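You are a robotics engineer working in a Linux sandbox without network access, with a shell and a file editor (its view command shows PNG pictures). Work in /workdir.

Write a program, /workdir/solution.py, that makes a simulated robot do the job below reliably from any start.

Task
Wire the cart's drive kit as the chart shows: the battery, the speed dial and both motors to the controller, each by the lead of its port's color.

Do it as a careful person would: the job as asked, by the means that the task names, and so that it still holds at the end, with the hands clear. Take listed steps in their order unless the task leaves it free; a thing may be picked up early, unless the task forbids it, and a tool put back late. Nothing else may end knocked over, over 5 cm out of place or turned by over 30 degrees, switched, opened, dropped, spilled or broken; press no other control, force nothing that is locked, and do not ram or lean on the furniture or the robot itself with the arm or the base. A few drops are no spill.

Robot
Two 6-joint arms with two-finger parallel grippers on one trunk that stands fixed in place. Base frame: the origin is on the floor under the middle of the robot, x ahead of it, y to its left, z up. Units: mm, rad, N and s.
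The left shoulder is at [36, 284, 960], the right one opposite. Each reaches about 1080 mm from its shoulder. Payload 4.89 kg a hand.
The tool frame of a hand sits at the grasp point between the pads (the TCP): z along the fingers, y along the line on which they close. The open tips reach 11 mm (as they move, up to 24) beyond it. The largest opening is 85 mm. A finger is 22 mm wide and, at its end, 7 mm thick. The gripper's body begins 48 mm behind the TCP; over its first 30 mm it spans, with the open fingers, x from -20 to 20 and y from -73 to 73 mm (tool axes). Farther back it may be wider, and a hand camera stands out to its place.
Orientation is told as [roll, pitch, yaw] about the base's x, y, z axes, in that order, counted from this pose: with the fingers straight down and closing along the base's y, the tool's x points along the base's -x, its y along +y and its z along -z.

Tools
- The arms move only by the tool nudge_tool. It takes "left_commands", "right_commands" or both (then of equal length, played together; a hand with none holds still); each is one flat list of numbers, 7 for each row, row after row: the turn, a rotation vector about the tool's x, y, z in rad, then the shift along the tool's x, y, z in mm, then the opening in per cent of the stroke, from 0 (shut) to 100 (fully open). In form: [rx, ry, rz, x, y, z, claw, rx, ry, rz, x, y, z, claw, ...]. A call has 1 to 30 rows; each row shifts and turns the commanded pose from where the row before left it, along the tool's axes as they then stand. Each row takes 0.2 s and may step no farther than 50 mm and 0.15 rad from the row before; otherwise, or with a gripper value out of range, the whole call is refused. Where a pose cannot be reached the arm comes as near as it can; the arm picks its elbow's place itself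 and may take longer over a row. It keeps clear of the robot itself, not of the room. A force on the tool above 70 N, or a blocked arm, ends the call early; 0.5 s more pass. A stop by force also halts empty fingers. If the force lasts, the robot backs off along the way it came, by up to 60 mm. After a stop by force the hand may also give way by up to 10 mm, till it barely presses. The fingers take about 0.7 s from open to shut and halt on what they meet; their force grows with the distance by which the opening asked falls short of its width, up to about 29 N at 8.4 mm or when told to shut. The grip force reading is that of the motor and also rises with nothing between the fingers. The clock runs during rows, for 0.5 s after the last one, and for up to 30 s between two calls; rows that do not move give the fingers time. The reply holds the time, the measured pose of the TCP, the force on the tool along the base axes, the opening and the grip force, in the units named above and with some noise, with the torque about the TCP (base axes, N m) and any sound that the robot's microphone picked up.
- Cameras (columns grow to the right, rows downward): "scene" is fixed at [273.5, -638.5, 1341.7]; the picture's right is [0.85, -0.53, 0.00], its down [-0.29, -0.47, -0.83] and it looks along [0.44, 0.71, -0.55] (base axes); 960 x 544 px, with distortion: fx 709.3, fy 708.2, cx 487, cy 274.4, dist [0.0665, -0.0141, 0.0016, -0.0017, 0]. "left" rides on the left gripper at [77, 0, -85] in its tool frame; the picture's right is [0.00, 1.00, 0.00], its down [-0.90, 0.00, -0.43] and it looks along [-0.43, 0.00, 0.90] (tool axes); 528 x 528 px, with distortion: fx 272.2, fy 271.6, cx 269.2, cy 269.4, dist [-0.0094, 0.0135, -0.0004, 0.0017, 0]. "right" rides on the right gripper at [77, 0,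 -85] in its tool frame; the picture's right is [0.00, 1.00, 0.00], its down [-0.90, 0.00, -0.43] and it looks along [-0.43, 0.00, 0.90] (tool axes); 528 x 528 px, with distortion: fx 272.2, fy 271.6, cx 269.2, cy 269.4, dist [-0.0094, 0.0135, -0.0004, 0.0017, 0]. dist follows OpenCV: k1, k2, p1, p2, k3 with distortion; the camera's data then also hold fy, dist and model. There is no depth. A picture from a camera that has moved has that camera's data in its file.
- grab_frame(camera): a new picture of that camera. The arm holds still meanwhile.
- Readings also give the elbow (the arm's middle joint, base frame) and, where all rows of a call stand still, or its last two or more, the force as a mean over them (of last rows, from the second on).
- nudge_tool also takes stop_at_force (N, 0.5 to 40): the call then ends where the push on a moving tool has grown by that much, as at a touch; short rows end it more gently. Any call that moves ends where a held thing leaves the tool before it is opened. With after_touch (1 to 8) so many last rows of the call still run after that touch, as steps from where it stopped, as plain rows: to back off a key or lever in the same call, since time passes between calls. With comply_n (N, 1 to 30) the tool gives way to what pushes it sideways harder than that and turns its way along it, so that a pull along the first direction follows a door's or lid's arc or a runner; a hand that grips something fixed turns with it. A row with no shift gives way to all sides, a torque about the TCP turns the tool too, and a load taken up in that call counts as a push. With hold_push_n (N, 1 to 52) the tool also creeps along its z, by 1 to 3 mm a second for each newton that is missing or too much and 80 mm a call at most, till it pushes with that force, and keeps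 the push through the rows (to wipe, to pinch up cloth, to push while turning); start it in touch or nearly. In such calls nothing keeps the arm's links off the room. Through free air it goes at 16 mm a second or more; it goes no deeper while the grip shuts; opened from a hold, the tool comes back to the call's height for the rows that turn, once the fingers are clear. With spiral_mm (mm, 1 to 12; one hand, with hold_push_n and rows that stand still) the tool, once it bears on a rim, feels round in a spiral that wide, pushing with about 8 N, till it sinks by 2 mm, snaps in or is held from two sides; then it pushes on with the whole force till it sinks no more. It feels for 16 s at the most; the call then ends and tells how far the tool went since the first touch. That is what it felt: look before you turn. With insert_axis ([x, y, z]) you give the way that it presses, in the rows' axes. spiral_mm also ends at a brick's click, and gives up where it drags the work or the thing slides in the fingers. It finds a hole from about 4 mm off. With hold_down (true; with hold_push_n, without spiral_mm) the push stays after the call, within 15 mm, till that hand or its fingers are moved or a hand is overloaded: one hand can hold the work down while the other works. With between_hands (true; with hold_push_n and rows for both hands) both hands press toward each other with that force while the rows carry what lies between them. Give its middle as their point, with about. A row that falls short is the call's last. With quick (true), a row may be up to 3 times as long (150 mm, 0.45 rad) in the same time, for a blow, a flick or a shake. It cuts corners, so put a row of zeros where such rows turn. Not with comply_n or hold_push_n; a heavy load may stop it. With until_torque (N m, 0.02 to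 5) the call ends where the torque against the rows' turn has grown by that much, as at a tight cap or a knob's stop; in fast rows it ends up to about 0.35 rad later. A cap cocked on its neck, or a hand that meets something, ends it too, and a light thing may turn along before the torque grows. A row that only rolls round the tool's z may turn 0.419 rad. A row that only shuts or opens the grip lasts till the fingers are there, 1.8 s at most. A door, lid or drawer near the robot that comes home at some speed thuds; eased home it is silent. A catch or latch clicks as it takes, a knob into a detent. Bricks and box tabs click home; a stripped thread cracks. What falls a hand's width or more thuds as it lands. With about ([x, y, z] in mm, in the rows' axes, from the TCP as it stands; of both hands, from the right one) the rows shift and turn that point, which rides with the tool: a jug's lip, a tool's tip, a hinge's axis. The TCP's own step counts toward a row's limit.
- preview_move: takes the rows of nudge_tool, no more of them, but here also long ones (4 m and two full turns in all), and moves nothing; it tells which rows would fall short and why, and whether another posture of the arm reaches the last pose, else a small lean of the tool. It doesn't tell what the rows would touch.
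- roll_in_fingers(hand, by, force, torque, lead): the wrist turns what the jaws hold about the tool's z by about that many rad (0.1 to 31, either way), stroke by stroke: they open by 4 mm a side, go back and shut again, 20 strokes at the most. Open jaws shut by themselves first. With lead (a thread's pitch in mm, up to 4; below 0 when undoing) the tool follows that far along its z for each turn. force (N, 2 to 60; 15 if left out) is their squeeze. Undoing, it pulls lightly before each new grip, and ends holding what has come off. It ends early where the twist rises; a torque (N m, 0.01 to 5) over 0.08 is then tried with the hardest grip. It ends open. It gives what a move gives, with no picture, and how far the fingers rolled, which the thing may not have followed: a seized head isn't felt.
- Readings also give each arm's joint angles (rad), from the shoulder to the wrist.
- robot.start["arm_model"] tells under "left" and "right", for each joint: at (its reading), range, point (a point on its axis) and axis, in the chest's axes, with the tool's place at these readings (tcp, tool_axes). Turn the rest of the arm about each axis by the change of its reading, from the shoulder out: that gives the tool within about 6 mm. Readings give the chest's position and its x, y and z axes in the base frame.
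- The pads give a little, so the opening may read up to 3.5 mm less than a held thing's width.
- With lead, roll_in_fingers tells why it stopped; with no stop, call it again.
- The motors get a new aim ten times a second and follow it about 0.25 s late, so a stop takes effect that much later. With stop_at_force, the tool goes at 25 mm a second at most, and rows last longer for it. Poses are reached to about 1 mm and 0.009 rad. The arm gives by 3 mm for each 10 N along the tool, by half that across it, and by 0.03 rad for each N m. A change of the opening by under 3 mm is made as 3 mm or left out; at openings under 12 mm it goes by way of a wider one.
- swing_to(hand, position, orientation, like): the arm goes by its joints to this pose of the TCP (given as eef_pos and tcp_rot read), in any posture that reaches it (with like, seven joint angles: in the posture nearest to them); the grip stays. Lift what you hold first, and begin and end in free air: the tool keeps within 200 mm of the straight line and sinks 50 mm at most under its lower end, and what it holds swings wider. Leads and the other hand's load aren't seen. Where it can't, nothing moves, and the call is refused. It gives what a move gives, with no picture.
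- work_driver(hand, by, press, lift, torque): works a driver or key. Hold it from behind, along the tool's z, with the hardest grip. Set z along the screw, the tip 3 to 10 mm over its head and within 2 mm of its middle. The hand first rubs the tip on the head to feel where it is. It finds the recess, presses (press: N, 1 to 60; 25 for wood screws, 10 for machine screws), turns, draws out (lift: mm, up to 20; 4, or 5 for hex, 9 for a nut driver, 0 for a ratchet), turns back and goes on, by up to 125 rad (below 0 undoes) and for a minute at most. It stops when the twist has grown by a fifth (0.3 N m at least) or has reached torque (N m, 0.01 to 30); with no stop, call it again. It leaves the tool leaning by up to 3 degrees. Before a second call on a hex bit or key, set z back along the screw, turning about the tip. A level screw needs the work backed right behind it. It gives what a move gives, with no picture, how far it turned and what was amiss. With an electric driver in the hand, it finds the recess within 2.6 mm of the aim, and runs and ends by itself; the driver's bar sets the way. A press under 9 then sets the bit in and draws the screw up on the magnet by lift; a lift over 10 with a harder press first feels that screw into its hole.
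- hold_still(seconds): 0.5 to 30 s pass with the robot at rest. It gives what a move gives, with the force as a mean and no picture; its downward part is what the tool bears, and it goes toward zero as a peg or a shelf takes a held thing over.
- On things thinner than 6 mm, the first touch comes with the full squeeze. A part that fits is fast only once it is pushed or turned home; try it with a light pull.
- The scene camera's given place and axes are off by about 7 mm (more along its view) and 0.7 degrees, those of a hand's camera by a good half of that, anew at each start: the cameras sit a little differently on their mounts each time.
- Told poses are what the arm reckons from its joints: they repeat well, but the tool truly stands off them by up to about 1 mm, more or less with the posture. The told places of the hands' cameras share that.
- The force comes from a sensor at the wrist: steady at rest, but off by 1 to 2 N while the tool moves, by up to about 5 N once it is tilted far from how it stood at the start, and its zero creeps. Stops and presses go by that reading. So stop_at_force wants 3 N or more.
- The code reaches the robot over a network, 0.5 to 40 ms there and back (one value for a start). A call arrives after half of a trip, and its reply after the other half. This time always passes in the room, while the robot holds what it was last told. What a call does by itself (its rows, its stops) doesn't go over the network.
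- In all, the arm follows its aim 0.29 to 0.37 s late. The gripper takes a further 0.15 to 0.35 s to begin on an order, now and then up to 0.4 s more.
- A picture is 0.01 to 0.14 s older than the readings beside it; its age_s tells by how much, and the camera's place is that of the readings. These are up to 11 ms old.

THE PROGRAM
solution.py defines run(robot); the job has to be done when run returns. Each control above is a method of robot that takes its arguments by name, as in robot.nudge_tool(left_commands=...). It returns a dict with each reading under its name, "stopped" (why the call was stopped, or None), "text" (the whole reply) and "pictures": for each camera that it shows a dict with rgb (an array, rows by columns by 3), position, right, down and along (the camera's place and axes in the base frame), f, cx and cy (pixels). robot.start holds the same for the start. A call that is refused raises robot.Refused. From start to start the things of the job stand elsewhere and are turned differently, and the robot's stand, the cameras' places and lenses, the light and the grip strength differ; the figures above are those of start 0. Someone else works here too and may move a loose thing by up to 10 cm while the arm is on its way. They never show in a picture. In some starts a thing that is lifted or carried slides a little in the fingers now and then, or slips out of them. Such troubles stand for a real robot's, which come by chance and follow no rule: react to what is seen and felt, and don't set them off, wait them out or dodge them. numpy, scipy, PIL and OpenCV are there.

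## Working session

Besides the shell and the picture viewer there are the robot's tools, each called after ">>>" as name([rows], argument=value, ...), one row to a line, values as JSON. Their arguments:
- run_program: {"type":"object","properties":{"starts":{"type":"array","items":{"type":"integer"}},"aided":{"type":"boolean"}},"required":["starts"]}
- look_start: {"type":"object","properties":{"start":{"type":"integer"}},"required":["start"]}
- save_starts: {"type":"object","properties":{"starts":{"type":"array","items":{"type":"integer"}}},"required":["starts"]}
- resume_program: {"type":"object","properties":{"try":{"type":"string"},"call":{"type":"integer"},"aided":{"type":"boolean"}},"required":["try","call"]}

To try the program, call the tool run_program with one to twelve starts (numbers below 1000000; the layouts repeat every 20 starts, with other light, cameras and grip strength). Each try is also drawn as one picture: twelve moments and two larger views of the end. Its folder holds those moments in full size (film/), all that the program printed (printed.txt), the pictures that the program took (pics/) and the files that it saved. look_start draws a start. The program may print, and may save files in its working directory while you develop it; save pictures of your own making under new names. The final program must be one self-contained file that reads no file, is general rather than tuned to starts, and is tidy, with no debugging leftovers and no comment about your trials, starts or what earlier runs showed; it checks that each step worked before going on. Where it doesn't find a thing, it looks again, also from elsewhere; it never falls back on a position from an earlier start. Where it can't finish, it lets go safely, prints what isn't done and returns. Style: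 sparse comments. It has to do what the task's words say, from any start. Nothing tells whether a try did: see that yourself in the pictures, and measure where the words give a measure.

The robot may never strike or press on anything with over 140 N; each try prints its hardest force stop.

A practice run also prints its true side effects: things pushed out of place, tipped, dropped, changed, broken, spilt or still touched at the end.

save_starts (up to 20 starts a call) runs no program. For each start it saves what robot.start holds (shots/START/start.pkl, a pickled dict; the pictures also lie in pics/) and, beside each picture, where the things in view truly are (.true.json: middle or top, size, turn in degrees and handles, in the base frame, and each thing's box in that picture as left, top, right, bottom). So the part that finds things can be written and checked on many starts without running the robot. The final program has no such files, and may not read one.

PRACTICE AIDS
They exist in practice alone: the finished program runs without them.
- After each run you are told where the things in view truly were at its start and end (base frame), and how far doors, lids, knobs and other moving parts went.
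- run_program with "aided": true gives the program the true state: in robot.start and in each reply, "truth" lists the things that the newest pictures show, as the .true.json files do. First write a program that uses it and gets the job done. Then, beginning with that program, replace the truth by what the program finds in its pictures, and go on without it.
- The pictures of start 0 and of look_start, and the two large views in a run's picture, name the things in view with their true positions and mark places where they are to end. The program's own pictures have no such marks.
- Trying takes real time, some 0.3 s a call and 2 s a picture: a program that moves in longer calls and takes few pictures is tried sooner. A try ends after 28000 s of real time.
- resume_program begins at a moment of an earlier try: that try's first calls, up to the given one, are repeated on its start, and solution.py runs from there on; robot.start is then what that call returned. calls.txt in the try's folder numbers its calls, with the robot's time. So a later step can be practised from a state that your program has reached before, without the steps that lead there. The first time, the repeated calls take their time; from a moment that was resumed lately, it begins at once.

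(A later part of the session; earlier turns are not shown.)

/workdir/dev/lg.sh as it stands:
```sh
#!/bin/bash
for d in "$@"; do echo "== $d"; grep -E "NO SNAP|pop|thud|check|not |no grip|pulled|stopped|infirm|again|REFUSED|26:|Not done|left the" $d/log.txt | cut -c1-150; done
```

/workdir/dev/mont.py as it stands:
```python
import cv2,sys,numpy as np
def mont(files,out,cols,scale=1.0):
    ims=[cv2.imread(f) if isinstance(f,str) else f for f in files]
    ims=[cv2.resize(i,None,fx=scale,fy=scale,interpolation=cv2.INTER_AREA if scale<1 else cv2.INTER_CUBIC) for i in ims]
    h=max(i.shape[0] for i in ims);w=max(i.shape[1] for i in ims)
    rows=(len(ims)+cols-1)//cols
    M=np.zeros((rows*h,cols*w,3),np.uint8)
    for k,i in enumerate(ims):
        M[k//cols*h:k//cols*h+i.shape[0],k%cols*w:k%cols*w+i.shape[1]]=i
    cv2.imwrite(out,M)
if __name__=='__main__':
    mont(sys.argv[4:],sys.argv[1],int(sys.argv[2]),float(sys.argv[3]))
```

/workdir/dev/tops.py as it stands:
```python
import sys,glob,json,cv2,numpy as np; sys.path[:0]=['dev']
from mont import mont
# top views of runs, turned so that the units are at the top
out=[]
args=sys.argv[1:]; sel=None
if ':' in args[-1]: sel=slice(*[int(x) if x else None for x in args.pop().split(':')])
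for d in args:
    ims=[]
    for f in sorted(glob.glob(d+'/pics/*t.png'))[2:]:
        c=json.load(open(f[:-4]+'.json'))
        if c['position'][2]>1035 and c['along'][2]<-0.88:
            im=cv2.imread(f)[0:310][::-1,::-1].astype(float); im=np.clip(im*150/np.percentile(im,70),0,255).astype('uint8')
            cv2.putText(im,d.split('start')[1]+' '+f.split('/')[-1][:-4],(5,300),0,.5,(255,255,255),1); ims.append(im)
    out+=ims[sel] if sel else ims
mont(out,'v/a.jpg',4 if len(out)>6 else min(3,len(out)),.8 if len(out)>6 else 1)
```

```bash
cd /workdir && cp -r src dev/src_022; dev/lg.sh runs/022_start* | grep -v "pulled"; grep -v -E "sight|hover" runs/022_start76/log.txt | cut -c1-140 | head -60
```

```text
== runs/022_start60
  not taken
  tow stopped 0.0  the force on the tool changed by as muc [-64. 116.  34.]
== runs/022_start73
  tow stopped 0.0  the force on the tool changed by as muc [ -88. -221.   36.]
== runs/022_start74
  no grip
  no grip
  no grip
== runs/022_start76
  tow stopped 3.1  the force on the tool changed by as muc [-104.  -33.   42.]
   <heard: pop>view right -188 [('b', -70, -119, -90), ('g', -172, -212, -92)]
check: empty red 0
  no grip
  15: [-0.   0.1  0.5]  22: [ 0.1 -0.1  0. ]  26: [ 1.4 -0.  -0.6]   [-25.   2.   4.] left NO SNAP
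  again red 0 -0.5 True
  15: [ 0.5 -0.3 -0.1]  22: [ 0.8 -0.3 -0.1]  26: [ 1.  -0.4 -0.2]   [-25.   3.   5.] left NO SNAP
  again red 1 0.5 True
  15: [0.2 0.9 0.3]  22: [0.3 0.9 0.3]  26: [0.5 1.  0.2]   [-26.   1.   5.] right NO SNAP
  again yellow 0 -0.5 True
== runs/022_start77
== runs/022_start78
  not taken
  not taken
  no grip
  tow stopped 0.0  the held thing left the tool; the comma [-55. 290.  37.]
== runs/022_start80
== runs/022_start89
  tow stopped 0.0  the held thing left the tool; the comma [-67. 294.  37.]
view right -210 [('r', -110, -119, -79), ('y', -123, -282, -86), ('b', -31, -115, -90), ('g', -173, -213, -92)]
  blue right grip (-3, 0, 20, False) 19 False 1.8
  lay (array([ -70., -118.,    7.]), -91) bite 0.8
view right -210 [('r', -110, -119, -79), ('y', -123, -283, -86), ('b', -69, -118, -90), ('g', -173, -214, -92)]
view left 210 [('r', -129, 300, 98), ('y', -142, 142, 96), ('b', -26, 302, 86), ('g', -160, 212, 88)]
  blue left grip (-3, 0, -25, False) 19 False 0.7
  lay (array([-80., 307.,   7.]), 85) bite 0.1
view left 210 [('r', -129, 300, 98), ('y', -142, 141, 96), ('b', -82, 307, 87), ('g', -160, 212, 88)]
view left 200 [('r', -129, 300, 97), ('y', -142, 142, 96), ('b', -82, 307, 87), ('g', -160, 212, 88)]
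  red left grip (-3, 10, 0, False) 22 True 7.7
  pitch -1.1  15: [-4.8 -0.5  1.6]   <heard: snap>  22: [ 0.1 -0.5  1.4]   [-18.  -1.   6.] left True
view right -138 [('r', -110, -129, -68), ('y', -123, -283, -86), ('b', -69, -119, -91), ('g', -173, -214, -92)]
  red right grip (-7, 10, 0, False) 22 True 7.3
  pitch -1.6  15: [-5.4  0.6  1.3]   <heard: snap>  22: [-0.2  0.7  1.6]   [-20.   0.   7.] right True
view right -200 [('y', -123, -284, -86), ('b', -69, -119, -91), ('g', -173, -214, -92)]
  yellow right grip (-3, 10, 0, False) 22 True 7.7
  pitch 2.1  15: [-2.   0.6  0.2]   <heard: snap>  22: [2.8 0.8 0.3]   [-15.   2.   2.] right True
view left 147 [('y', -139, 190, 99), ('b', -82, 306, 87), ('b', -69, -119, -91), ('g', -160, 211, 88)]
  caught False 6.9
view left 103 [('y', -139, 191, 99), ('b', -69, -120, -91), ('b', -82, 307, 87), ('g', -160, 211, 88)]
  yellow left grip (-5, 3) 18 False -3.5
  touch True past 0.0  gap 3.1 [ 0.9 -0.6  0.3]
  tow stopped 3.1  the force on the tool changed by as muc [-104.  -33.   42.]
  pulled [-123.   72.   24.] [  20. -117.    0.]  the force on the tool changed by as muc
   <heard: pop>view right -188 [('b', -70, -119, -90), ('g', -172, -212, -92)]
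view right 7 [('y', -127, 100, 46), ('b', -70, -120, -90), ('g', -173, -213, -92), ('g', -161, 212, 88)]
view left 202 [('y', -127, 100, 47), ('b', -82, 307, 87), ('g', -160, 212, 88)]
check: empty red 0
view right -138 [('r', -84, -70, -42), ('y', -126, 99, 47), ('b', -70, -121, -90), ('g', -173, -214, -92)]
  red right grip (-3, 10, 5, False) 22 True 6.0
  pitch -1.1  15: [-1.8  0.9 -0.5]   <heard: snap>  22: [ 3.7  1.1 -0.9]   [-18.  -3.   1.] right True
view left 147 [('y', -124, 104, 67), ('b', -82, 305, 87), ('b', -70, -121, -90), ('g', -160, 211, 88)]
  caught False 7.8
view left 60 [('y', -124, 104, 67), ('b', -70, -122, -90), ('b', -82, 305, 86), ('g', -160, 210, 88)]
  no grip
  yellow left grip (-7, 10, 0, False) 22 True 7.3
  pitch -4.1  15: [-3.5 -0.1 -0.5]   <heard: snap>  22: [ 1.3 -0.3 -0.1]   [-20.   2.   3.] left True
view left 200 [('b', -82, 306, 87), ('g', -160, 212, 89)]
  blue left grip (-3, 10, 0, False) 22 True 7.7
  pitch 0.5  15: [-2.8  0.   0.8]   <heard: snap>  22: [1.7 0.1 0.8]   [-22.  -1.   6.] left True
view left -28 [('b', -73, -88, -79), ('g', -172, -213, -92), ('g', -159, 214, 89)]
  blue left grip (-7, 10, 0, False) 22 True 7.0
  pitch 2.5  15: [-2.7 -0.4  0.6]   <heard: snap>  22: [ 2.2 -0.5  0.2]   [-19.   2.   3.] left True
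view right -200 [('g', -172, -213, -92)]
  green right grip (-3, 10, 0, False) 22 True 7.7
  pitch 2.2  15: [-1.3  1.1  0.2]   <heard: snap>  22: [3.1 0.8 0.2]   [-17.   0.   3.] right True
view left 42 [('g', -167, 86, 83)]
  green left grip (-7, 10, 0, False) 22 True 7.3
  pitch 1.5  15: [-2.5 -0.6  0.7]   <heard: snap>  22: [ 2.1 -0.5  0.7]   [-22.   2.   3.] left True
view right -188 []
view right 7 []
view left 202 []
  15: [-0.   0.1  0.5]  22: [ 0.1 -0.1  0. ]  26: [ 1.4 -0.  -0.6]   [-25.   2.   4.] left NO SNAP
  again red 0 -0.5 True
  15: [ 0.5 -0.3 -0.1]  22: [ 0.8 -0.3 -0.1]  26: [ 1.  -0.4 -0.2]   [-25.   3.   5.] left NO SNAP
  again red 1 0.5 True
  15: [0.2 0.9 0.3]  22: [0.3 0.9 0.3]  26: [0.5 1.  0.2]   [-26.   1.   5.] right NO SNAP
  again yellow 0 -0.5 True
view right -188 []
view right 7 []
```

```bash
cd /workdir && grep -v -E "sight|hover|pitch" runs/022_start74/log.txt | cut -c1-140 | head -40; python dev/tops.py runs/022_start76 7:13 ; cp v/a.jpg v/b.jpg; python dev/tops.py runs/022_start74 3:15
```

```text
view right -210 [('r', -79, -291, -84), ('y', -134, -147, -92), ('b', -39, -165, -90), ('g', -103, -209, -86)]
  blue right grip (-3, 0, 20, False) 19 False 3.2
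  lay (array([ -70., -168.,    7.]), -90) bite 0.3
view right -210 [('r', -79, -291, -84), ('y', -135, -147, -91), ('b', -69, -167, -90), ('g', -103, -210, -86)]
view left 210 [('r', -46, 126, 67), ('y', -125, 277, 89), ('b', -42, 252, 94), ('g', -153, 207, 105)]
  red left grip (-11, 0, -15, False) 19 False 3.6
  lay (array([-80., 142.,   7.]), 66) bite 1.2
view left 210 [('r', -81, 143, 71), ('y', -125, 277, 89), ('b', -42, 252, 95), ('g', -153, 207, 106)]
  blue left grip (-3, 0, -20, False) 19 False 3.2
  lay (array([-80., 252.,   7.]), 95) bite -0.3
view left 210 [('r', -80, 144, 70), ('y', -125, 277, 89), ('b', -81, 253, 98), ('g', -153, 207, 106)]
view left 200 [('r', -81, 144, 70), ('y', -125, 277, 88), ('b', -81, 253, 98), ('g', -153, 207, 106)]
  red left grip (-7, 10, 0, False) 22 True 7.1
view right -138 [('r', -86, -198, -81), ('y', -134, -148, -91), ('b', -69, -170, -92), ('g', -103, -210, -86)]
  caught False -inf
view right -69 [('r', -86, -197, -81), ('y', -134, -147, -91), ('b', -70, -169, -91), ('g', -103, -210, -88)]
  no grip
  no grip
view right -69 [('r', -86, -197, -81), ('y', -134, -148, -91), ('b', -69, -170, -92), ('g', -102, -210, -88)]
  no grip
view right -200 [('r', -86, -198, -81), ('y', -134, -147, -92), ('b', -69, -170, -92), ('g', -103, -210, -87)]
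  yellow right grip (-3, 10, 0, False) 22 True 7.7
view left 147 [('y', -125, 212, 85), ('y', -115, -43, -78), ('b', -81, 253, 98), ('g', -154, 207, 105)]
  yellow left grip (6, 0, 0, False) 19 False 6.6
  lay (array([-110.,  207.,    7.]), 85) bite 4.9
view left 147 [('y', -111, 206, 85), ('b', -81, 253, 98), ('g', -155, 208, 104)]
  yellow left grip (-7, 10, 0, False) 22 True 7.3
view left 200 [('b', -81, 254, 98), ('g', -158, 191, 75)]
  blue left grip (-3, 10, 0, False) 22 True 7.7
view left -28 [('r', -86, -195, -82), ('b', -77, -85, -76), ('g', -157, 191, 75), ('g', -106, -215, -57)]
  blue left grip (1, 10, 0, False) 22 True 7.3
view right -200 [('r', -90, -177, -73), ('g', -107, -214, -63)]
  green right grip (-3, 10, 0, False) 19 True 7.4
view left 42 [('r', -90, -177, -73), ('g', -170, 85, 85)]
  green left grip (-7, 10, 0, False) 22 True 7.3
view right -188 [('r', -90, -177, -73)]
view right 7 [('r', -90, -176, -73)]
view left 202 []
view right -138 [('r', -90, -177, -73)]
  caught False 7.7
```

View /workdir/v/b.jpg

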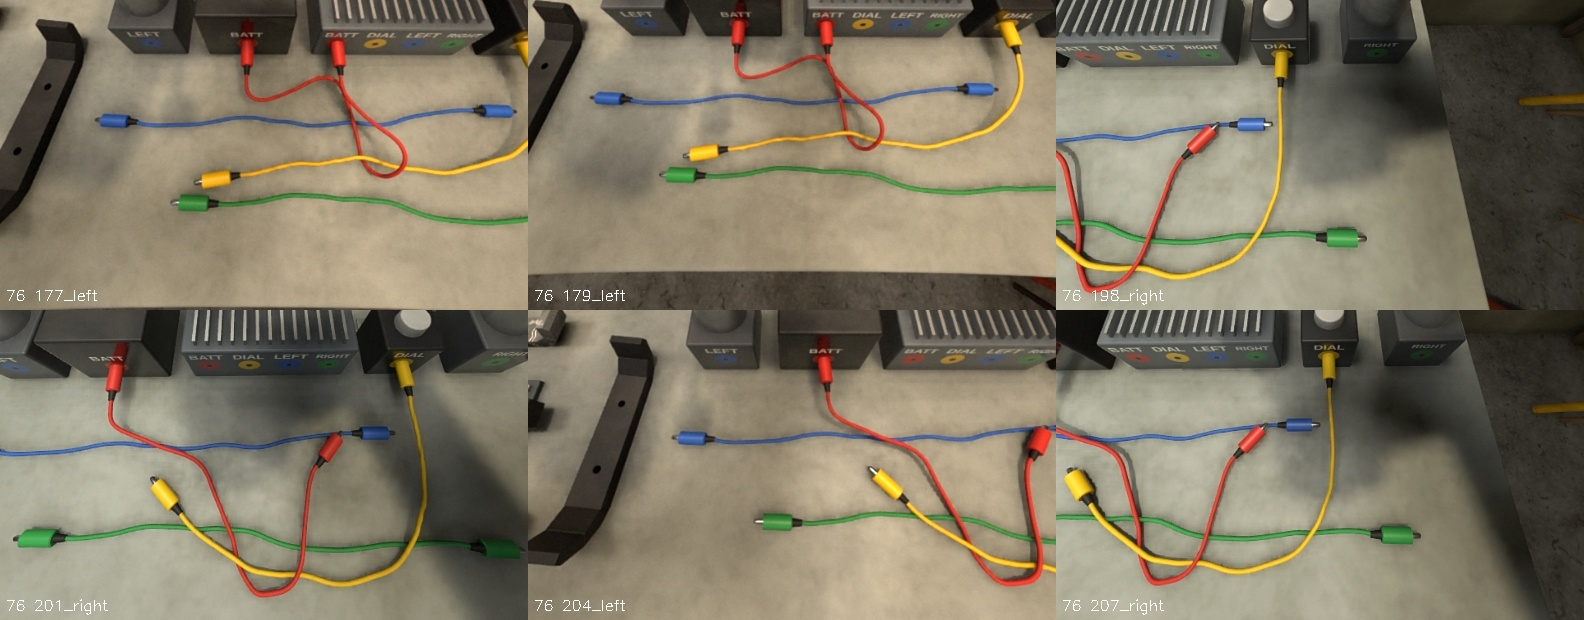

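View /workdir/v/a.jpg

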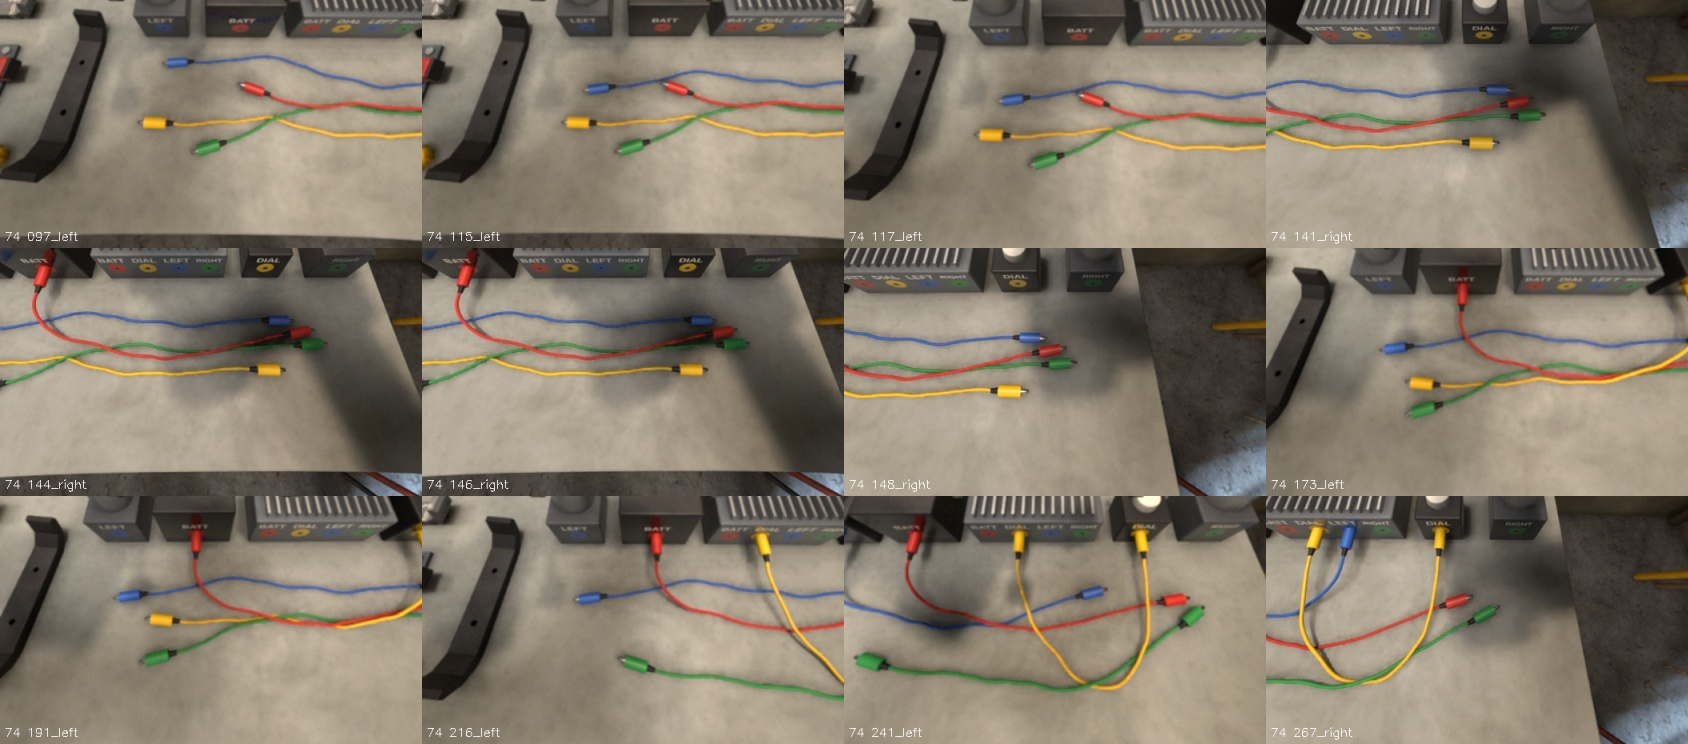

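```bash
cd /workdir && cat build.sh && wc -l src/*.py && cat src/a_base.py
```

```text
#!/bin/bash
cd /workdir
cat src/a_base.py src/b_plugs.py src/c_grips.py src/d_job.py > solution.py
if [ "$1" = final ]; then sed -i '/# dbg$/d' solution.py; fi
python -m pyflakes solution.py 2>/dev/null; python -c "import solution"
  457 src/a_base.py
  254 src/b_plugs.py
  189 src/c_grips.py
  389 src/d_job.py
 1289 total
"""Wire the drive kit: every lead joins the two ports of its colour.

Lengths are in mm, angles in rad, forces in N, places in the base frame.
"""
from collections import Counter
from dataclasses import dataclass, field, replace
from itertools import product

import cv2
import numpy as np
from scipy import ndimage
from scipy.optimize import least_squares
from scipy.spatial.transform import Rotation

# Battery, speed dial, left motor, right motor.
HUES = {"red": 1.0, "yellow": 46.0, "blue": 222.0, "green": 133.0}
FIRST_SIDE = {"red": 1, "yellow": -1, "blue": 1, "green": -1}  # the end to plug in first: 1 left, -1 right

BARREL_R, BARREL_HALF = 7.0, 14.0
PIN, BOOT, CORD_R = 10.0, 10.0, 2.0
LEAD_LENGTH = 380.0
DISC_R, PORT_HEIGHT = 12.0, 36.0
AREA_FRONT, AREA_RIGHT, AREA_LEFT = 238.0, 85.0, 115.0  # how far the work area reaches beyond the ports
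VERBOSE = False  # dbg
import functools, builtins  # dbg
print = functools.partial(builtins.print, file=open("log.txt", "a"), flush=True)  # dbg
UNIT_STEPS = ((0, 95), (13, 123), (33, 148))  # no unit is higher, from so far behind its front on

STROKE, TIP = 85.0, 23.5
PINCHED = 12.9  # the gap that the fingers read on a barrel
TILT = 10  # degrees that the hand leans away from the units as it plugs in
LIFT_OFF, STAND_OFF = 0.8, 45.0
PULL_LIMIT = 6.0

UP = np.array([0.0, 0.0, 1.0])
TOOL = np.zeros(3), np.eye(3)
STILL = (0.0,) * 6
deg = np.radians


def unit(v):
    return v / np.linalg.norm(v)


def wrap(angle):
    return (angle + np.pi) % (2 * np.pi) - np.pi


def direction(yaw, pitch=0.0):
    return np.array([np.cos(yaw) * np.cos(pitch), np.sin(yaw) * np.cos(pitch), np.sin(pitch)])


def tool_axes(yaw, tilt=0.0, roll=0.0):
    """Fingers down, tipped forward by tilt, then rolled about the level heading yaw."""
    return Rotation.from_euler("yxz", [-tilt, roll, yaw]).as_matrix() @ np.diag([-1.0, 1.0, -1.0])


def partly(axes, goal_axes, share):
    return axes @ Rotation.from_rotvec(share * Rotation.from_matrix(axes.T @ goal_axes).as_rotvec()).as_matrix()


def at_least(place, height):
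    return np.array([*place[:2], max(place[2], height)])


# ---------------------------------------------------------------- pictures

class Shot:
    """A hand camera's picture with its geometry and colour maps."""

    def __init__(self, picture, mount=np.zeros(6)):
        self.told_place = np.array(picture["position"], float)
        self.told_axes = np.column_stack([picture["right"], picture["down"], picture["along"]])
        self.matrix = np.array([[picture["f"], 0, picture["cx"]],
                                [0, picture.get("fy", picture["f"]), picture["cy"]], [0, 0, 1.0]])
        self.dist = np.array(picture.get("dist", np.zeros(5)), float)
        self.correct(mount)

        rgb = cv2.GaussianBlur(np.asarray(picture["rgb"], np.float32), (0, 0), 0.7)
        upper = rgb[:300:3, ::3].reshape(-1, 3)
        light = upper.sum(1)
        rgb /= np.median(upper[light >= np.percentile(light, 60)], axis=0).astype(np.float32)
        self.hue, _, self.value = cv2.split(cv2.cvtColor(rgb, cv2.COLOR_RGB2HSV))
        self.chroma = self.value - rgb.min(2)
        self.strength = np.clip((self.chroma / (self.value + 0.05) - 0.17) / 0.24, 0, 1)
        self.cover = {}
        for colour, centre in HUES.items():
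            off = np.abs((self.hue - centre + 180) % 360 - 180)
            self.cover[colour] = self.strength * np.clip((28 - off) / 10, 0, 1)

    def correct(self, mount):
        self.place = self.told_place + self.told_axes @ mount[:3]
        self.axes = self.told_axes @ Rotation.from_rotvec(mount[3:]).as_matrix()

    def project(self, points):
        q = (np.asarray(points, float) - self.place) @ self.axes
        depth = np.maximum(q[..., 2], 1.0)
        x, y = np.clip(q[..., 0] / depth, -2, 2), np.clip(q[..., 1] / depth, -2, 2)
        k1, k2, p1, p2, k3 = self.dist
        rr = x * x + y * y
        gain = 1 + rr * (k1 + rr * (k2 + rr * k3))
        u = x * gain + 2 * p1 * x * y + p2 * (rr + 2 * x * x)
        v = y * gain + 2 * p2 * x * y + p1 * (rr + 2 * y * y)
        return np.stack([u, v], -1) * np.diag(self.matrix)[:2] + self.matrix[:2, 2]

    def rays(self, pixels):
        """Directions through pixels, scaled to unit depth."""
        pixels = np.asarray(pixels, float)
        flat = cv2.undistortPoints(pixels.reshape(-1, 1, 2), self.matrix, self.dist).reshape(pixels.shape)
        return flat @ self.axes[:, :2].T + self.axes[:, 2]

    def on_plane(self, pixels, point, normal):
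        rays = self.rays(pixels)
        return self.place + rays * ((point - self.place) @ normal / (rays @ normal))[..., None]

    def sample(self, image, points, beyond=0.0):
        pixels = self.project(points)
        return ndimage.map_coordinates(image, [pixels[..., 1], pixels[..., 0]], order=1, cval=beyond)

    def others(self, colour):
        return np.max([cover for name, cover in self.cover.items() if name != colour], axis=0)


def hole_centre(shot, colour, ellipse):
    """Centre of the colourless spot inside a port's disc, or None if there is none."""
    (u, v), (a, b), angle = ellipse
    inner = np.zeros(shot.chroma.shape, np.uint8)
    cv2.ellipse(inner, ((u, v), (a * 0.65, b * 0.65), angle), 1, -1)
    rows, cols = np.nonzero(inner)
    if len(rows) < 12:
        return None
    tint = shot.chroma[rows, cols] * np.clip(np.cos(deg(shot.hue[rows, cols] - HUES[colour])), 0, 1)
    ring = np.percentile(tint, 75)
    if np.percentile(tint, 4) >= 0.65 * ring:
        return None
    weight = np.clip(0.75 * ring - tint, 0, None) ** 2
    return np.array([cols @ weight, rows @ weight]) / weight.sum()


def find_discs(shot):
    """Coloured discs with a hole, as (colour, pixel, rough place from the disc's size)."""
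    found = []
    signal = shot.chroma * (shot.strength > 0.2)
    peak = cv2.dilate(cv2.blur(signal, (3, 3)), np.ones((15, 15), np.uint8))
    mask = (signal > 0.5 * peak) & (signal > 0.03)
    for contour in cv2.findContours(mask.astype(np.uint8), cv2.RETR_LIST, cv2.CHAIN_APPROX_NONE)[0]:
        area, rim = -cv2.contourArea(contour, oriented=True), contour[:, 0]
        if area < 70:
            continue
        ellipse = (u, v), (a, b), angle = cv2.fitEllipse(contour)
        if not 0.85 * area < np.pi * a * b / 4 < 1.15 * area or min(a, b) < 6:
            continue
        upright = (rim - (u, v)) @ Rotation.from_euler("z", angle, degrees=True).as_matrix()[:2, :2]
        misfit = (np.hypot(2 * upright[:, 0] / a, 2 * upright[:, 1] / b) - 1) * min(a, b) / 2
        if misfit.std() > 0.45 + 0.01 * min(a, b):
            continue
        cols, rows = np.rint(0.7 * rim + 0.3 * rim.mean(0)).astype(int).T
        share, colour = max((cover[rows, cols].mean(), colour) for colour, cover in shot.cover.items())
        pixel = hole_centre(shot, colour, ellipse)
        if share < 0.4 or pixel is None or np.hypot(*(pixel - (u, v))) > 0.1 * max(a, b):
            continue
        ray, spread = unit(shot.rays(pixel)), shot.rays(rim)
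        spread = spread / (spread @ ray)[:, None] - ray
        radius = np.sqrt(2 * np.linalg.eigvalsh(np.cov(spread.T))[-1]) + 0.4 / shot.matrix[0, 0]
        found.append((colour, pixel, shot.place + ray * DISC_R / radius))
    return found


# ---------------------------------------------------------------- arms

class Hand:
    """One arm with its gripper and camera. Keeps track of the commanded pose."""

    def __init__(self, robot, side, sounds):
        self.robot, self.side, self.sounds = robot, side, sounds
        self.sign = 1.0 if side == "left" else -1.0
        self.base = np.array(robot.start["arm_model"][side]["point"][0], float) + robot.start["chest position"]
        self.mount = np.zeros(6)
        self.read(robot.start)
        self.aim, self.aim_axes, self.opening = self.place, self.axes, min(self.gap, STROKE)

    def read(self, reply):
        self.place = np.array(reply[self.side + "_eef_pos"], float)
        turn = Rotation.from_euler("xyz", reply[self.side + "_tcp_rot"])
        self.axes = turn.as_matrix() @ np.diag([-1.0, 1.0, -1.0])
        self.force = np.array(reply[self.side + "_ft_force"], float)  # dbg
        self.gap = float(reply[self.side + "_finger_gap"])

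    def listen(self, reply):
        for line in reply["text"].splitlines():
            if line.startswith("heard"):
                self.sounds.update(line.replace(",", " ").split()[1:])
                print("   <" + line + ">", end="")  # dbg
        return reply

    def send(self, rows, **options):
        """Plays rows; returns why they were stopped or refused, or None."""
        claw = float(np.clip(100 * self.opening / STROKE, 0, 100))
        flat = [float(x) for row in rows for x in (*row, claw)]
        try:
            reply = self.listen(self.robot.nudge_tool(**{self.side + "_commands": flat}, **options))
        except self.robot.Refused as refusal:
            print("REFUSED", refusal)  # dbg
            return f"refused: {refusal}"
        self.read(reply)
        self.stop = reply["stopped"] and reply["stopped"].split("):")[-1][:40]  # dbg
        if reply["stopped"]:
            self.aim, self.aim_axes = self.place, self.axes
        return reply["stopped"]

    def move(self, *poses, step=45.0, turn=0.14, guard=None):
        """Goes through (place, axes) poses in straight lines; False if it was stopped."""
        rows = []
        place, axes = self.aim, self.aim_axes
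        for goal, goal_axes in poses:
            shift = np.asarray(goal, float) - place
            spin = Rotation.from_matrix(axes.T @ goal_axes).as_rotvec()
            count = int(max(1, np.ceil(np.linalg.norm(shift) / step), np.ceil(np.linalg.norm(spin) / turn)))
            for _ in range(count):
                row = (*(spin / count), *(axes.T @ shift / count))
                place, axes = place + shift / count, axes @ Rotation.from_rotvec(spin / count).as_matrix()
                rows.append((row, place, axes))
        options = {"stop_at_force": guard} if guard else {}
        for first in range(0, len(rows), 30):
            part = rows[first:first + 30]
            if self.send([row for row, _, _ in part], **options):
                return False
            _, self.aim, self.aim_axes = part[-1]
        return True

    def shift(self, by, **options):
        return self.move((self.aim + by, self.aim_axes), **options)

    def arrive(self, *poses, within=1.2, **options):
        """A move through free air that is corrected by the measured pose."""
        if not self.move(*poses, **options):
            return False
        goal, goal_axes = poses[-1]
        for _ in range(2):
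            slant = Rotation.from_matrix(self.axes.T @ goal_axes).magnitude()
            if np.linalg.norm(self.place - goal) < within and slant < 0.015:
                break
            self.aim, self.aim_axes = self.place, self.axes
            if not self.move(poses[-1], **options):
                return False
        self.aim, self.aim_axes = (self.aim, self.aim_axes) if self.near(goal) else (self.place, self.axes)
        return self.near(goal)

    def near(self, goal):
        return np.linalg.norm(self.place - goal) < 4

    def grip(self, opening):
        self.opening = opening
        self.send([STILL])

    def press(self, way, force, **options):
        """Pushes one way with a steady force."""
        self.send([STILL] * 5, hold_push_n=force, insert_axis=(self.axes.T @ way).tolist(), **options)
        self.aim, self.aim_axes = self.place, self.axes

    @property
    def holding(self):
        return self.opening == 0 and self.gap > 1.5

    def look(self):
        reply = self.listen(self.robot.grab_frame(camera=self.side))
        return Shot(reply["pictures"][self.side], self.mount)

    def reaches(self, place, axes):
        wrist = place - 242 * axes[:, 2]
        return np.linalg.norm(wrist - self.base) < 885 and self.sign * wrist[1] > -260

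    def park(self):
        self.arrive((np.array([660.0, 440 * self.sign, 1055.0]), tool_axes(0)), within=4)


# ---------------------------------------------------------------- ports

@dataclass
class Kit:
    ports: dict  # colour -> its two ports, the right one first
    inward: np.ndarray
    middle: np.ndarray
    table: float
    filled: set = field(default_factory=set)  # (colour, index) of the ports that hold their plug

    @property
    def yaw(self):
        return np.arctan2(self.inward[1], self.inward[0])

    @property
    def along(self):
        return np.cross(UP, self.inward)

    def at(self, ahead, left, height):
        """A place told from the middle of the units' fronts, on the bench."""
        return np.array([*self.middle[:2], self.table + height]) + ahead * self.inward + left * self.along

    def local(self, points):
        return (points - self.at(0, 0, 0)) @ np.column_stack([self.inward, self.along, UP])

    @property
    def span(self):
        lefts = [self.local(port)[1] for pair in self.ports.values() for port in pair]
        return min(lefts), max(lefts)

    def near_edge(self, point):
        ahead, left, _ = self.local(point)
        return ahead < 50 - AREA_FRONT or left < self.span[0] + 50 - AREA_RIGHT

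    def free(self, colour):
        return [index for index in (0, 1) if (colour, index) not in self.filled]

    def anchors(self, colour):
        """Where the cord leaves the seated plugs of a lead."""
        return [port - (2 * BARREL_HALF + BOOT) * self.inward
                for index, port in enumerate(self.ports[colour]) if (colour, index) in self.filled]

    def loop(self, colour):
        """Where a wired lead lies: its right and left end, and how far it reaches out from the units."""
        right, left = (self.local(port)[1] for port in self.ports[colour])
        return right, left, 2 * BARREL_HALF + BOOT + 0.43 * np.sqrt(max(LEAD_LENGTH ** 2 - (left - right) ** 2, 0))

    def loops(self, ahead=0.0):
        """The wired leads that reach out about this far."""
        loops = [self.loop(colour) for colour in HUES if not self.free(colour)]
        return [loop for loop in loops if loop[2] + 15 > -ahead]

    def strands_between(self, start, end):
        """Whether wired leads run out from the units between two places, given as (ahead, left)."""
        crossed = np.zeros(np.shape(end[1]), bool)
        for right, left, depth in self.loops():
            for strand in (right, left):
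                crossed |= ((start[1] - strand) * (end[1] - strand) < 0) & (depth + 15 > -np.maximum(start[0], end[0]))
        return crossed


def meet(sights):
    """The point nearest to the rays of (shot, pixel) sights."""
    left, right = np.zeros((3, 3)), np.zeros(3)
    for shot, pixel in sights:
        ray = unit(shot.rays(pixel))
        across = np.eye(3) - np.outer(ray, ray)
        left += across
        right += across @ shot.place
    return np.linalg.lstsq(left, right, rcond=None)[0]


def group_discs(views):
    """Sights of the same disc, gathered over (hand, shot, discs) views."""
    groups = []
    for hand, shot, discs in views:
        for colour, pixel, rough in discs:
            for group in groups:
                if group["colour"] == colour and np.linalg.norm(np.median(group["rough"], axis=0) - rough) < 45:
                    break
            else:
                group = {"colour": colour, "rough": [], "sights": []}
                groups.append(group)
            group["rough"].append(rough)
            group["sights"].append((hand, shot, pixel))
    for group in groups:
        sights = group["sights"]
        while len(sights) >= 2:
            group["place"] = place = meet([sight[1:] for sight in sights])
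            misses = [np.linalg.norm(np.cross(place - shot.place, unit(shot.rays(pixel)))) for _, shot, pixel in sights]
            if max(misses) < 16:
                break
            del sights[int(np.argmax(misses))]
    kept = []
    for group in sorted(groups, key=lambda group: -len(group["sights"])):
        if len(group["sights"]) >= 2 and all(np.linalg.norm(group["place"] - other["place"]) > 25 for other in kept):
            kept.append(group)
    return kept


def port_row(groups):
    """The largest set of discs that stand in one level line, with two of a colour at most."""
    best = []
    for i, a in enumerate(groups):
        for b in groups[:i]:
            line = unit((b["place"] - a["place"]) * (1, 1, 0) + 1e-6)
            row = [g for g in groups if np.linalg.norm(np.cross(g["place"] - a["place"], line)) < 15]
            best = max(best, row, key=len)
    return [group for colour in HUES for group in [g for g in best if g["colour"] == colour][:2]]


def adjust(hands, row):
    """Refines the cameras' mounts and the ports' places together."""
    def misses(x):
        mounts = dict(zip(hands, x[:12].reshape(2, 6)))
        out = [mount / (4, 4, 4, 0.007, 0.007, 0.007) * 0.5 for mount in mounts.values()]
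        for group, place in zip(row, x[12:].reshape(-1, 3)):
            for hand, shot, pixel in group["sights"]:
                shot.correct(mounts[hand])
                out.append((shot.project(place) - pixel) * np.linalg.norm(place - shot.place) / shot.matrix[0, 0])
        return np.concatenate(out)

    start = np.concatenate([hand.mount for hand in hands] + [group["place"] for group in row])
    fit = least_squares(misses, start, loss="soft_l1", f_scale=0.6, x_scale="jac")
    misses(fit.x)
    for hand, mount in zip(hands, fit.x[:12].reshape(2, 6)):
        hand.mount = mount
    for group, place in zip(row, fit.x[12:].reshape(-1, 3)):
        group["place"] = place
    return fit.fun[12:]


def make_kit(row):
    places = np.array([group["place"] for group in row])
    middle = places.mean(0)
    line = np.linalg.svd((places - middle)[:, :2])[2][0]
    inward = np.array([line[1], -line[0], 0.0]) * np.sign(line[1])
    ports = {colour: sorted((g["place"] for g in row if g["colour"] == colour), key=lambda p: p[1])
             for colour in HUES}
    return Kit(ports, inward, middle, middle[2] - PORT_HEIGHT)


def survey(hands):
    """Finds the ports, and calibrates both hand cameras on them from several sides."""
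    views = []

    def look_from(hand, place, axes):
        hand.arrive((np.array(place, float), axes), within=4)
        shot = hand.look()
        views.append((hand, shot, find_discs(shot)))

    for hand in hands:
        hand.opening = STROKE
        hand.park()
    for ahead, aside in ((620, 170), (540, 300), (700, 100)):
        for hand in hands:
            look_from(hand, (ahead, hand.sign * aside, 950), tool_axes(0, deg(25)))
            look_from(hand, (ahead + 20, hand.sign * (aside - 150), 930), tool_axes(0, deg(35)))
            hand.park()
        row = port_row(group_discs(views))
        if len(row) >= 5:
            break
    else:
        return None

    for back in (0, 40, 80):
        for hand in hands:
            kit = make_kit(row)
            for left, yaw, tilt, roll in ((230, 0, 25, 0), (140, 55, 22, 0), (130, 0, 0, 0), (20, -55, 22, 0),
                                          (20, 0, 25, 0), (120, 0, 35, 18), (120, 0, 35, -18)):
                axes = tool_axes(kit.yaw + deg(yaw) * hand.sign, deg(tilt), deg(roll))
                look_from(hand, kit.at(-85 - back, hand.sign * left, 125), axes)
            hand.park()
            row = port_row(group_discs(views))
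        adjust(hands, row)
        row = port_row(row)
        kit = make_kit(row)
        if all(len(pair) == 2 for pair in kit.ports.values()):
            return kit
    return None
```

```bash
cd /workdir && cat src/b_plugs.py
```

```text
# ---------------------------------------------------------------- plugs

@dataclass
class Plug:
    colour: str
    centre: np.ndarray
    axis: np.ndarray  # from the cord to the pin

    @property
    def yaw(self):
        return np.arctan2(self.axis[1], self.axis[0])

    @property
    def pitch(self):
        return np.arcsin(np.clip(self.axis[2], -1, 1))

    @property
    def axes(self):
        return np.column_stack([self.axis, direction(self.yaw + np.pi / 2), direction(self.yaw, self.pitch + np.pi / 2)])

    def at(self, ahead, left=0.0, up=0.0):
        return self.centre + np.stack(np.broadcast_arrays(ahead, left, up), -1) @ self.axes.T

    def moved(self, x):
        """Shifted along its own axes by x[:3], its pin swung left and up by x[3:5]."""
        return Plug(self.colour, self.at(*x[:3]), unit(self.axes @ (1.0, x[3], x[4])))

    def carried(self, before, after):
        """Where it is once the hand that holds it has gone from one pose to another."""
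        turn = after[1] @ before[1].T
        return Plug(self.colour, after[0] + turn @ (self.centre - before[0]), turn @ self.axis)


def outside(shot, plug, pixels, rear, front, radius):
    """Signed distance in pixels from the outline of a cylinder on the plug's axis."""
    angle = np.linspace(0, 2 * np.pi, 28, endpoint=False)
    rims = plug.at(np.array([[rear], [front]]), radius * np.cos(angle), radius * np.sin(angle))
    points = shot.project(rims.reshape(-1, 3))
    hull = points[cv2.convexHull(points.astype(np.float32), returnPoints=False)[:, 0]]
    edges = np.roll(hull, -1, 0) - hull
    normals = edges[:, ::-1] * (1, -1) / (np.linalg.norm(edges, axis=1, keepdims=True) + 1e-9)
    return (pixels @ normals.T - (hull * normals).sum(1)).max(1)


def window(shot, point, reach):
    """The pixels within reach (mm) of where a point shows."""
    u, v = shot.project(point)
    size = min(reach * shot.matrix[0, 0] / max((point - shot.place) @ shot.axes[:, 2], 1.0), 120)
    height, width = shot.value.shape
    cols, rows = np.meshgrid(np.arange(max(u - size, 0), min(u + size, width - 1), dtype=int),
                             np.arange(max(v - size, 0), min(v + size, height - 1), dtype=int))
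    return np.column_stack([cols.ravel(), rows.ravel()])


def fit_plug(shot, guess, doubt, rounds=3):
    """Fits the barrel's outline to a picture. Returns the plug and how well it overlaps there (0 to 1)."""
    x, overlap = np.zeros(6), 0.0
    doubt = np.array([*doubt, 0.7])
    hidden = cv2.dilate(shot.others(guess.colour), np.ones((3, 3), np.uint8)) > 0.4

    for soft in np.geomspace(2.0, 0.8, rounds):
        plug = guess.moved(x)
        pixels = window(shot, plug.centre, 28)
        if len(pixels) < 100:
            return guess, 0.0
        pixels = pixels[outside(shot, plug, pixels, -BARREL_HALF, BARREL_HALF, BARREL_R) < 2 + 3 * soft]
        pixels = pixels[outside(shot, plug, pixels, -BARREL_HALF - 25, -BARREL_HALF, 4.0) > 0.5]
        pixels = pixels[~hidden[pixels[:, 1], pixels[:, 0]]]
        seen = shot.cover[guess.colour][pixels[:, 1], pixels[:, 0]]

        def drawn(x):
            edge = outside(shot, guess.moved(x), pixels, -BARREL_HALF, BARREL_HALF, BARREL_R) - x[5]
            return 0.5 - 0.5 * np.tanh(edge / soft)

        x = least_squares(lambda x: np.append(drawn(x) - seen, x / doubt), x, x_scale=doubt, max_nfev=12, ftol=1e-3).x
        overlap = np.minimum(drawn(x), seen).sum() / (np.maximum(drawn(x), seen).sum() + 1)
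    return guess.moved(x), overlap


def cord_end_score(shot, plug):
    """How much the plug's rear looks like the cord's end: a dark boot, then the cord."""
    ahead, left = np.meshgrid(np.arange(-36.0, -26), np.arange(-7.0, 8))
    points = plug.at(ahead, left, -1.0)
    cord = np.maximum(shot.sample(shot.cover[plug.colour], points), 0.5 * shot.sample(shot.others(plug.colour), points))
    ahead, left = np.meshgrid(np.arange(-22.0, -17), np.arange(-2.0, 3))
    boot = np.median(shot.sample(shot.value, plug.at(ahead, left), beyond=1.0))
    beside = np.median(shot.sample(shot.value, plug.at(ahead, 6 * left)))
    return cord.max(0).mean() + 0.7 * np.clip(1 - boot / (beside + 0.02), 0, 1)


def pitch_by_boot(shot, plug):
    """How far the pin is raised over the plug's given axis, from how long its boot looks from behind."""
    behind = np.arange(BARREL_HALF, BARREL_HALF + 1.45 * BOOT, 0.25)
    points = plug.at(*np.meshgrid(-behind, np.arange(-1.5, 2, 0.5)))
    tint = shot.sample(shot.chroma * shot.cover[plug.colour], points).mean(0)
    boot = tint[:len(tint) // 2].argmin()
    if tint[boot] >= 0.4 * tint[boot:].max():
        return 0.0
    tip = behind[boot + np.argmax(tint[boot:] > (tint[boot] + tint[boot:].max()) / 2)]
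    ahead, _, up = (plug.centre - shot.place) @ plug.axes
    return float(np.clip((tip / (BARREL_HALF + BOOT) - 1) * -up / ahead, -deg(12), deg(12)))


def barrel_kernels():
    y, x = np.mgrid[-26:27, -26:27]
    for angle in np.linspace(0, np.pi, 12, endpoint=False):
        ahead = np.abs(x * np.cos(angle) + y * np.sin(angle))
        aside = np.abs(y * np.cos(angle) - x * np.sin(angle))
        core = (ahead <= 12) & (aside <= 5.5)
        sides = (ahead <= 12) & (aside >= 10.5) & (aside <= 14)
        ends = (ahead >= 20) & (ahead <= 24) & (aside <= 7)
        yield angle, np.float32(core / core.sum()), np.float32(sides / sides.sum() + ends / ends.sum())


def grown(mask, by):
    return cv2.dilate(np.uint8(mask), np.ones((2 * by + 1, 2 * by + 1), np.uint8)) > 0


def without_specks(mask):
    labels, _ = ndimage.label(ndimage.binary_opening(mask, np.ones((2, 2))), np.ones((3, 3)))
    return mask & grown((labels > 0) & (np.bincount(labels.ravel())[labels] >= 30), 1)


class TopView:
    """A picture from above, laid out on the bench at 1 mm a cell, with the loose plugs in it."""

    def __init__(self, shot, kit):
        self.shot, self.kit = shot, kit
        nadir = kit.local(shot.place)
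        self.corner = np.array([-270.0, round(nadir[1]) - 280.0])
        self.left, self.ahead = np.meshgrid(self.corner[1] + np.arange(560), self.corner[0] + np.arange(270))
        points = kit.at(0, 0, BARREL_R) + self.ahead[..., None] * kit.inward + self.left[..., None] * kit.along
        u, v = np.float32(shot.project(points)).transpose(2, 0, 1)
        self.seen = (np.minimum(u, v) > 1) & (np.maximum(u, v) < shot.value.shape[1] - 2)
        self.seen &= (self.left > kit.span[0] - AREA_RIGHT) & (self.left < kit.span[1] + AREA_LEFT)
        self.seen &= self.ahead > -AREA_FRONT
        self.cover = {}
        for colour, cover in shot.cover.items():
            tint = shot.chroma * cover
            peak = cv2.dilate(tint, np.ones((7, 7), np.uint8)) + 1e-3
            sharp = cover * np.clip((tint / peak - 0.25) / 0.25, 0, 1)
            self.cover[colour] = cv2.remap(sharp, u, v, cv2.INTER_LINEAR) * self.seen
        self.lead = {colour: without_specks(cover > 0.45) for colour, cover in self.cover.items()}
        self.plugs = [plug for colour in HUES if kit.free(colour) for plug in self.find(colour)]

    def cells(self, points):
        return np.moveaxis(self.kit.local(points)[..., :2] - self.corner, -1, 0)

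    def read(self, layer, points):
        return ndimage.map_coordinates(layer, self.cells(points), order=0, mode="nearest")

    def places(self, mask):
        return np.column_stack([self.ahead[mask], self.left[mask]])

    def crosses(self, colour, start, ends):
        """Whether the straight lines from a place to others cross a lead."""
        lines = start + np.linspace(0.1, 1, 40)[:, None, None] * (ends - start)
        return self.read(grown(self.lead[colour], 3), lines).any(0)

    def find(self, colour):
        own = self.cover[colour]
        others = np.max([cover for name, cover in self.cover.items() if name != colour], axis=0)
        between = cv2.morphologyEx(own, cv2.MORPH_CLOSE, np.ones((9, 9), np.uint8))
        filled = np.maximum(own, 0.8 * np.minimum(others, between))
        angles, scores = zip(*((angle, cv2.filter2D(filled, -1, core) - 0.6 * cv2.filter2D(own, -1, ring))
                               for angle, core, ring in barrel_kernels()))
        score, best = np.max(scores, axis=0), np.argmax(scores, axis=0)
        plugs = []
        for _ in range(6):
            cell = np.unravel_index(score.argmax(), score.shape)
            if score[cell] < 0.55:
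                break
            score[np.hypot(self.ahead - self.ahead[cell], self.left - self.left[cell]) < 14] = 0
            centre = self.kit.at(self.ahead[cell], self.left[cell], BARREL_R)
            if self.is_seated(colour, centre):
                continue
            axis = np.cos(angles[best[cell]]) * self.kit.along + np.sin(angles[best[cell]]) * self.kit.inward
            guess = max((Plug(colour, centre, way) for way in (axis, -axis)), key=lambda p: cord_end_score(self.shot, p))
            plug, overlap = fit_plug(self.shot, guess, (5, 5, 0.1, 0.3, 0.01), 2)
            print('   cand', colour, self.kit.local(centre).round(), round(float(score.max()), 2), round(overlap, 2), [round(cord_end_score(self.shot, Plug(colour, plug.centre, s * plug.axis)), 2) for s in (1, -1)]) if VERBOSE else 0  # dbg
            if overlap > 0.68 and cord_end_score(self.shot, plug) > (0.35 if overlap > 0.86 else 0.6):
                if all(np.linalg.norm(plug.centre - other.centre) > 12 for other in plugs):
                    plugs.append(plug)
        return plugs

    def is_seated(self, colour, centre):
        pixel = self.shot.project(centre)[None]
        return any(outside(self.shot, seated_plug(self.kit, colour, port), pixel, -BARREL_HALF, BARREL_HALF,
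                           BARREL_R)[0] < 1 and filled_port(self.shot, self.kit, colour, port)
                   for port in self.kit.ports[colour])

    def distance_to(self, plug, rear, front):
        """Each cell's distance from a stretch of the plug's axis."""
        centre, axis = self.kit.local(plug.centre), self.kit.local(plug.centre + plug.axis)
        axis = unit((axis - centre)[:2])
        ahead, left = self.ahead - centre[0], self.left - centre[1]
        share = np.clip(ahead * axis[0] + left * axis[1], rear, front)
        return np.hypot(ahead - share * axis[0], left - share * axis[1])

    def loose(self, colour):
        return [plug for plug in self.plugs if plug.colour == colour]

    def is_left_end(self, plug):
        rest = [self.kit.local(other.centre)[1] for other in self.loose(plug.colour) if other is not plug]
        return self.kit.local(plug.centre)[1] > np.mean(rest or self.left[self.lead[plug.colour]])

    def caught(self, colour):
        """Whether a lead's cord meets a wired lead that it won't have to cross once it is wired itself."""
        right, left, _ = self.kit.loop(colour)
        near = grown(self.lead[colour], 4)
        return any(np.sum(near & self.lead[other]) > 12 for other in HUES
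                   if not self.kit.free(other) and (self.kit.loop(other)[0] > left or self.kit.loop(other)[1] < right))

    def heights(self, plug, ignore=()):
        """How high things stand on the bench, but for the plug, the first bit of its cord and ignored cords."""
        body = self.distance_to(plug, -BARREL_HALF - BOOT, BARREL_HALF + PIN)
        across = self.distance_to(plug, 4 - BARREL_HALF - BOOT, BARREL_HALF + PIN - 4) < 3
        heights = np.zeros(self.seen.shape, np.float32)
        for colour, cover in self.cover.items():
            cord, level = (cover > 0.45) & (colour not in ignore), np.full(cover.shape, 2 * CORD_R)
            if colour == plug.colour:
                cord &= self.distance_to(plug, -BARREL_HALF - 35, BARREL_HALF) > BARREL_R + 3
            if (cord & across).sum() > 4:
                level = np.maximum(level, np.minimum(18, 24 - 0.5 * ndimage.distance_transform_edt(~(cord & across))))
            heights = np.maximum(heights, cord * level)
        for other in self.plugs:
            if np.linalg.norm(other.centre - plug.centre) > 5 or other.colour != plug.colour:
                shape = np.select([self.distance_to(other, 4 - BARREL_HALF, BARREL_HALF - 4) < BARREL_R,
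                                   self.distance_to(other, 2 - BARREL_HALF - BOOT, BARREL_HALF + PIN - 2) < 3.5,
                                   (self.distance_to(other, -BARREL_HALF - 25, 0) < 4) & (heights > 0)], [14, 11, 9])
                heights = np.maximum(heights, shape)
        heights[(body < BARREL_R) & (heights <= 2 * CORD_R)] = 0
        return heights


def seated_plug(kit, colour, port):
    return Plug(colour, port - BARREL_HALF * kit.inward, kit.inward)


def filled_port(shot, kit, colour, port):
    """Whether a barrel of the port's colour stands out of it. The picture is one from above."""
    ahead, left = np.meshgrid(np.arange(-11.0, 2), np.arange(-4.0, 5))
    points = seated_plug(kit, colour, port).at(ahead, left, 3.0)
    own, others = shot.sample(shot.cover[colour], points), shot.sample(shot.others(colour), points)
    return own.sum() > 0.8 * (1 - others).sum() and own.mean() > 0.3


def standing_out(shot, kit, colour, port):
    """How far the barrel in a port stands out beyond its seat."""
    ahead, left = np.meshgrid(-np.arange(0, 30, 0.5), np.arange(-6.0, 7))
    tint = shot.sample(shot.chroma * shot.cover[colour], seated_plug(kit, colour, port).at(ahead, left))
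    wide = (tint > 0.4 * tint[:, :12].mean()).mean(0) > 0.6
    return 0.5 * np.argmin(wide[12:]) + 6.5 - BARREL_HALF
```

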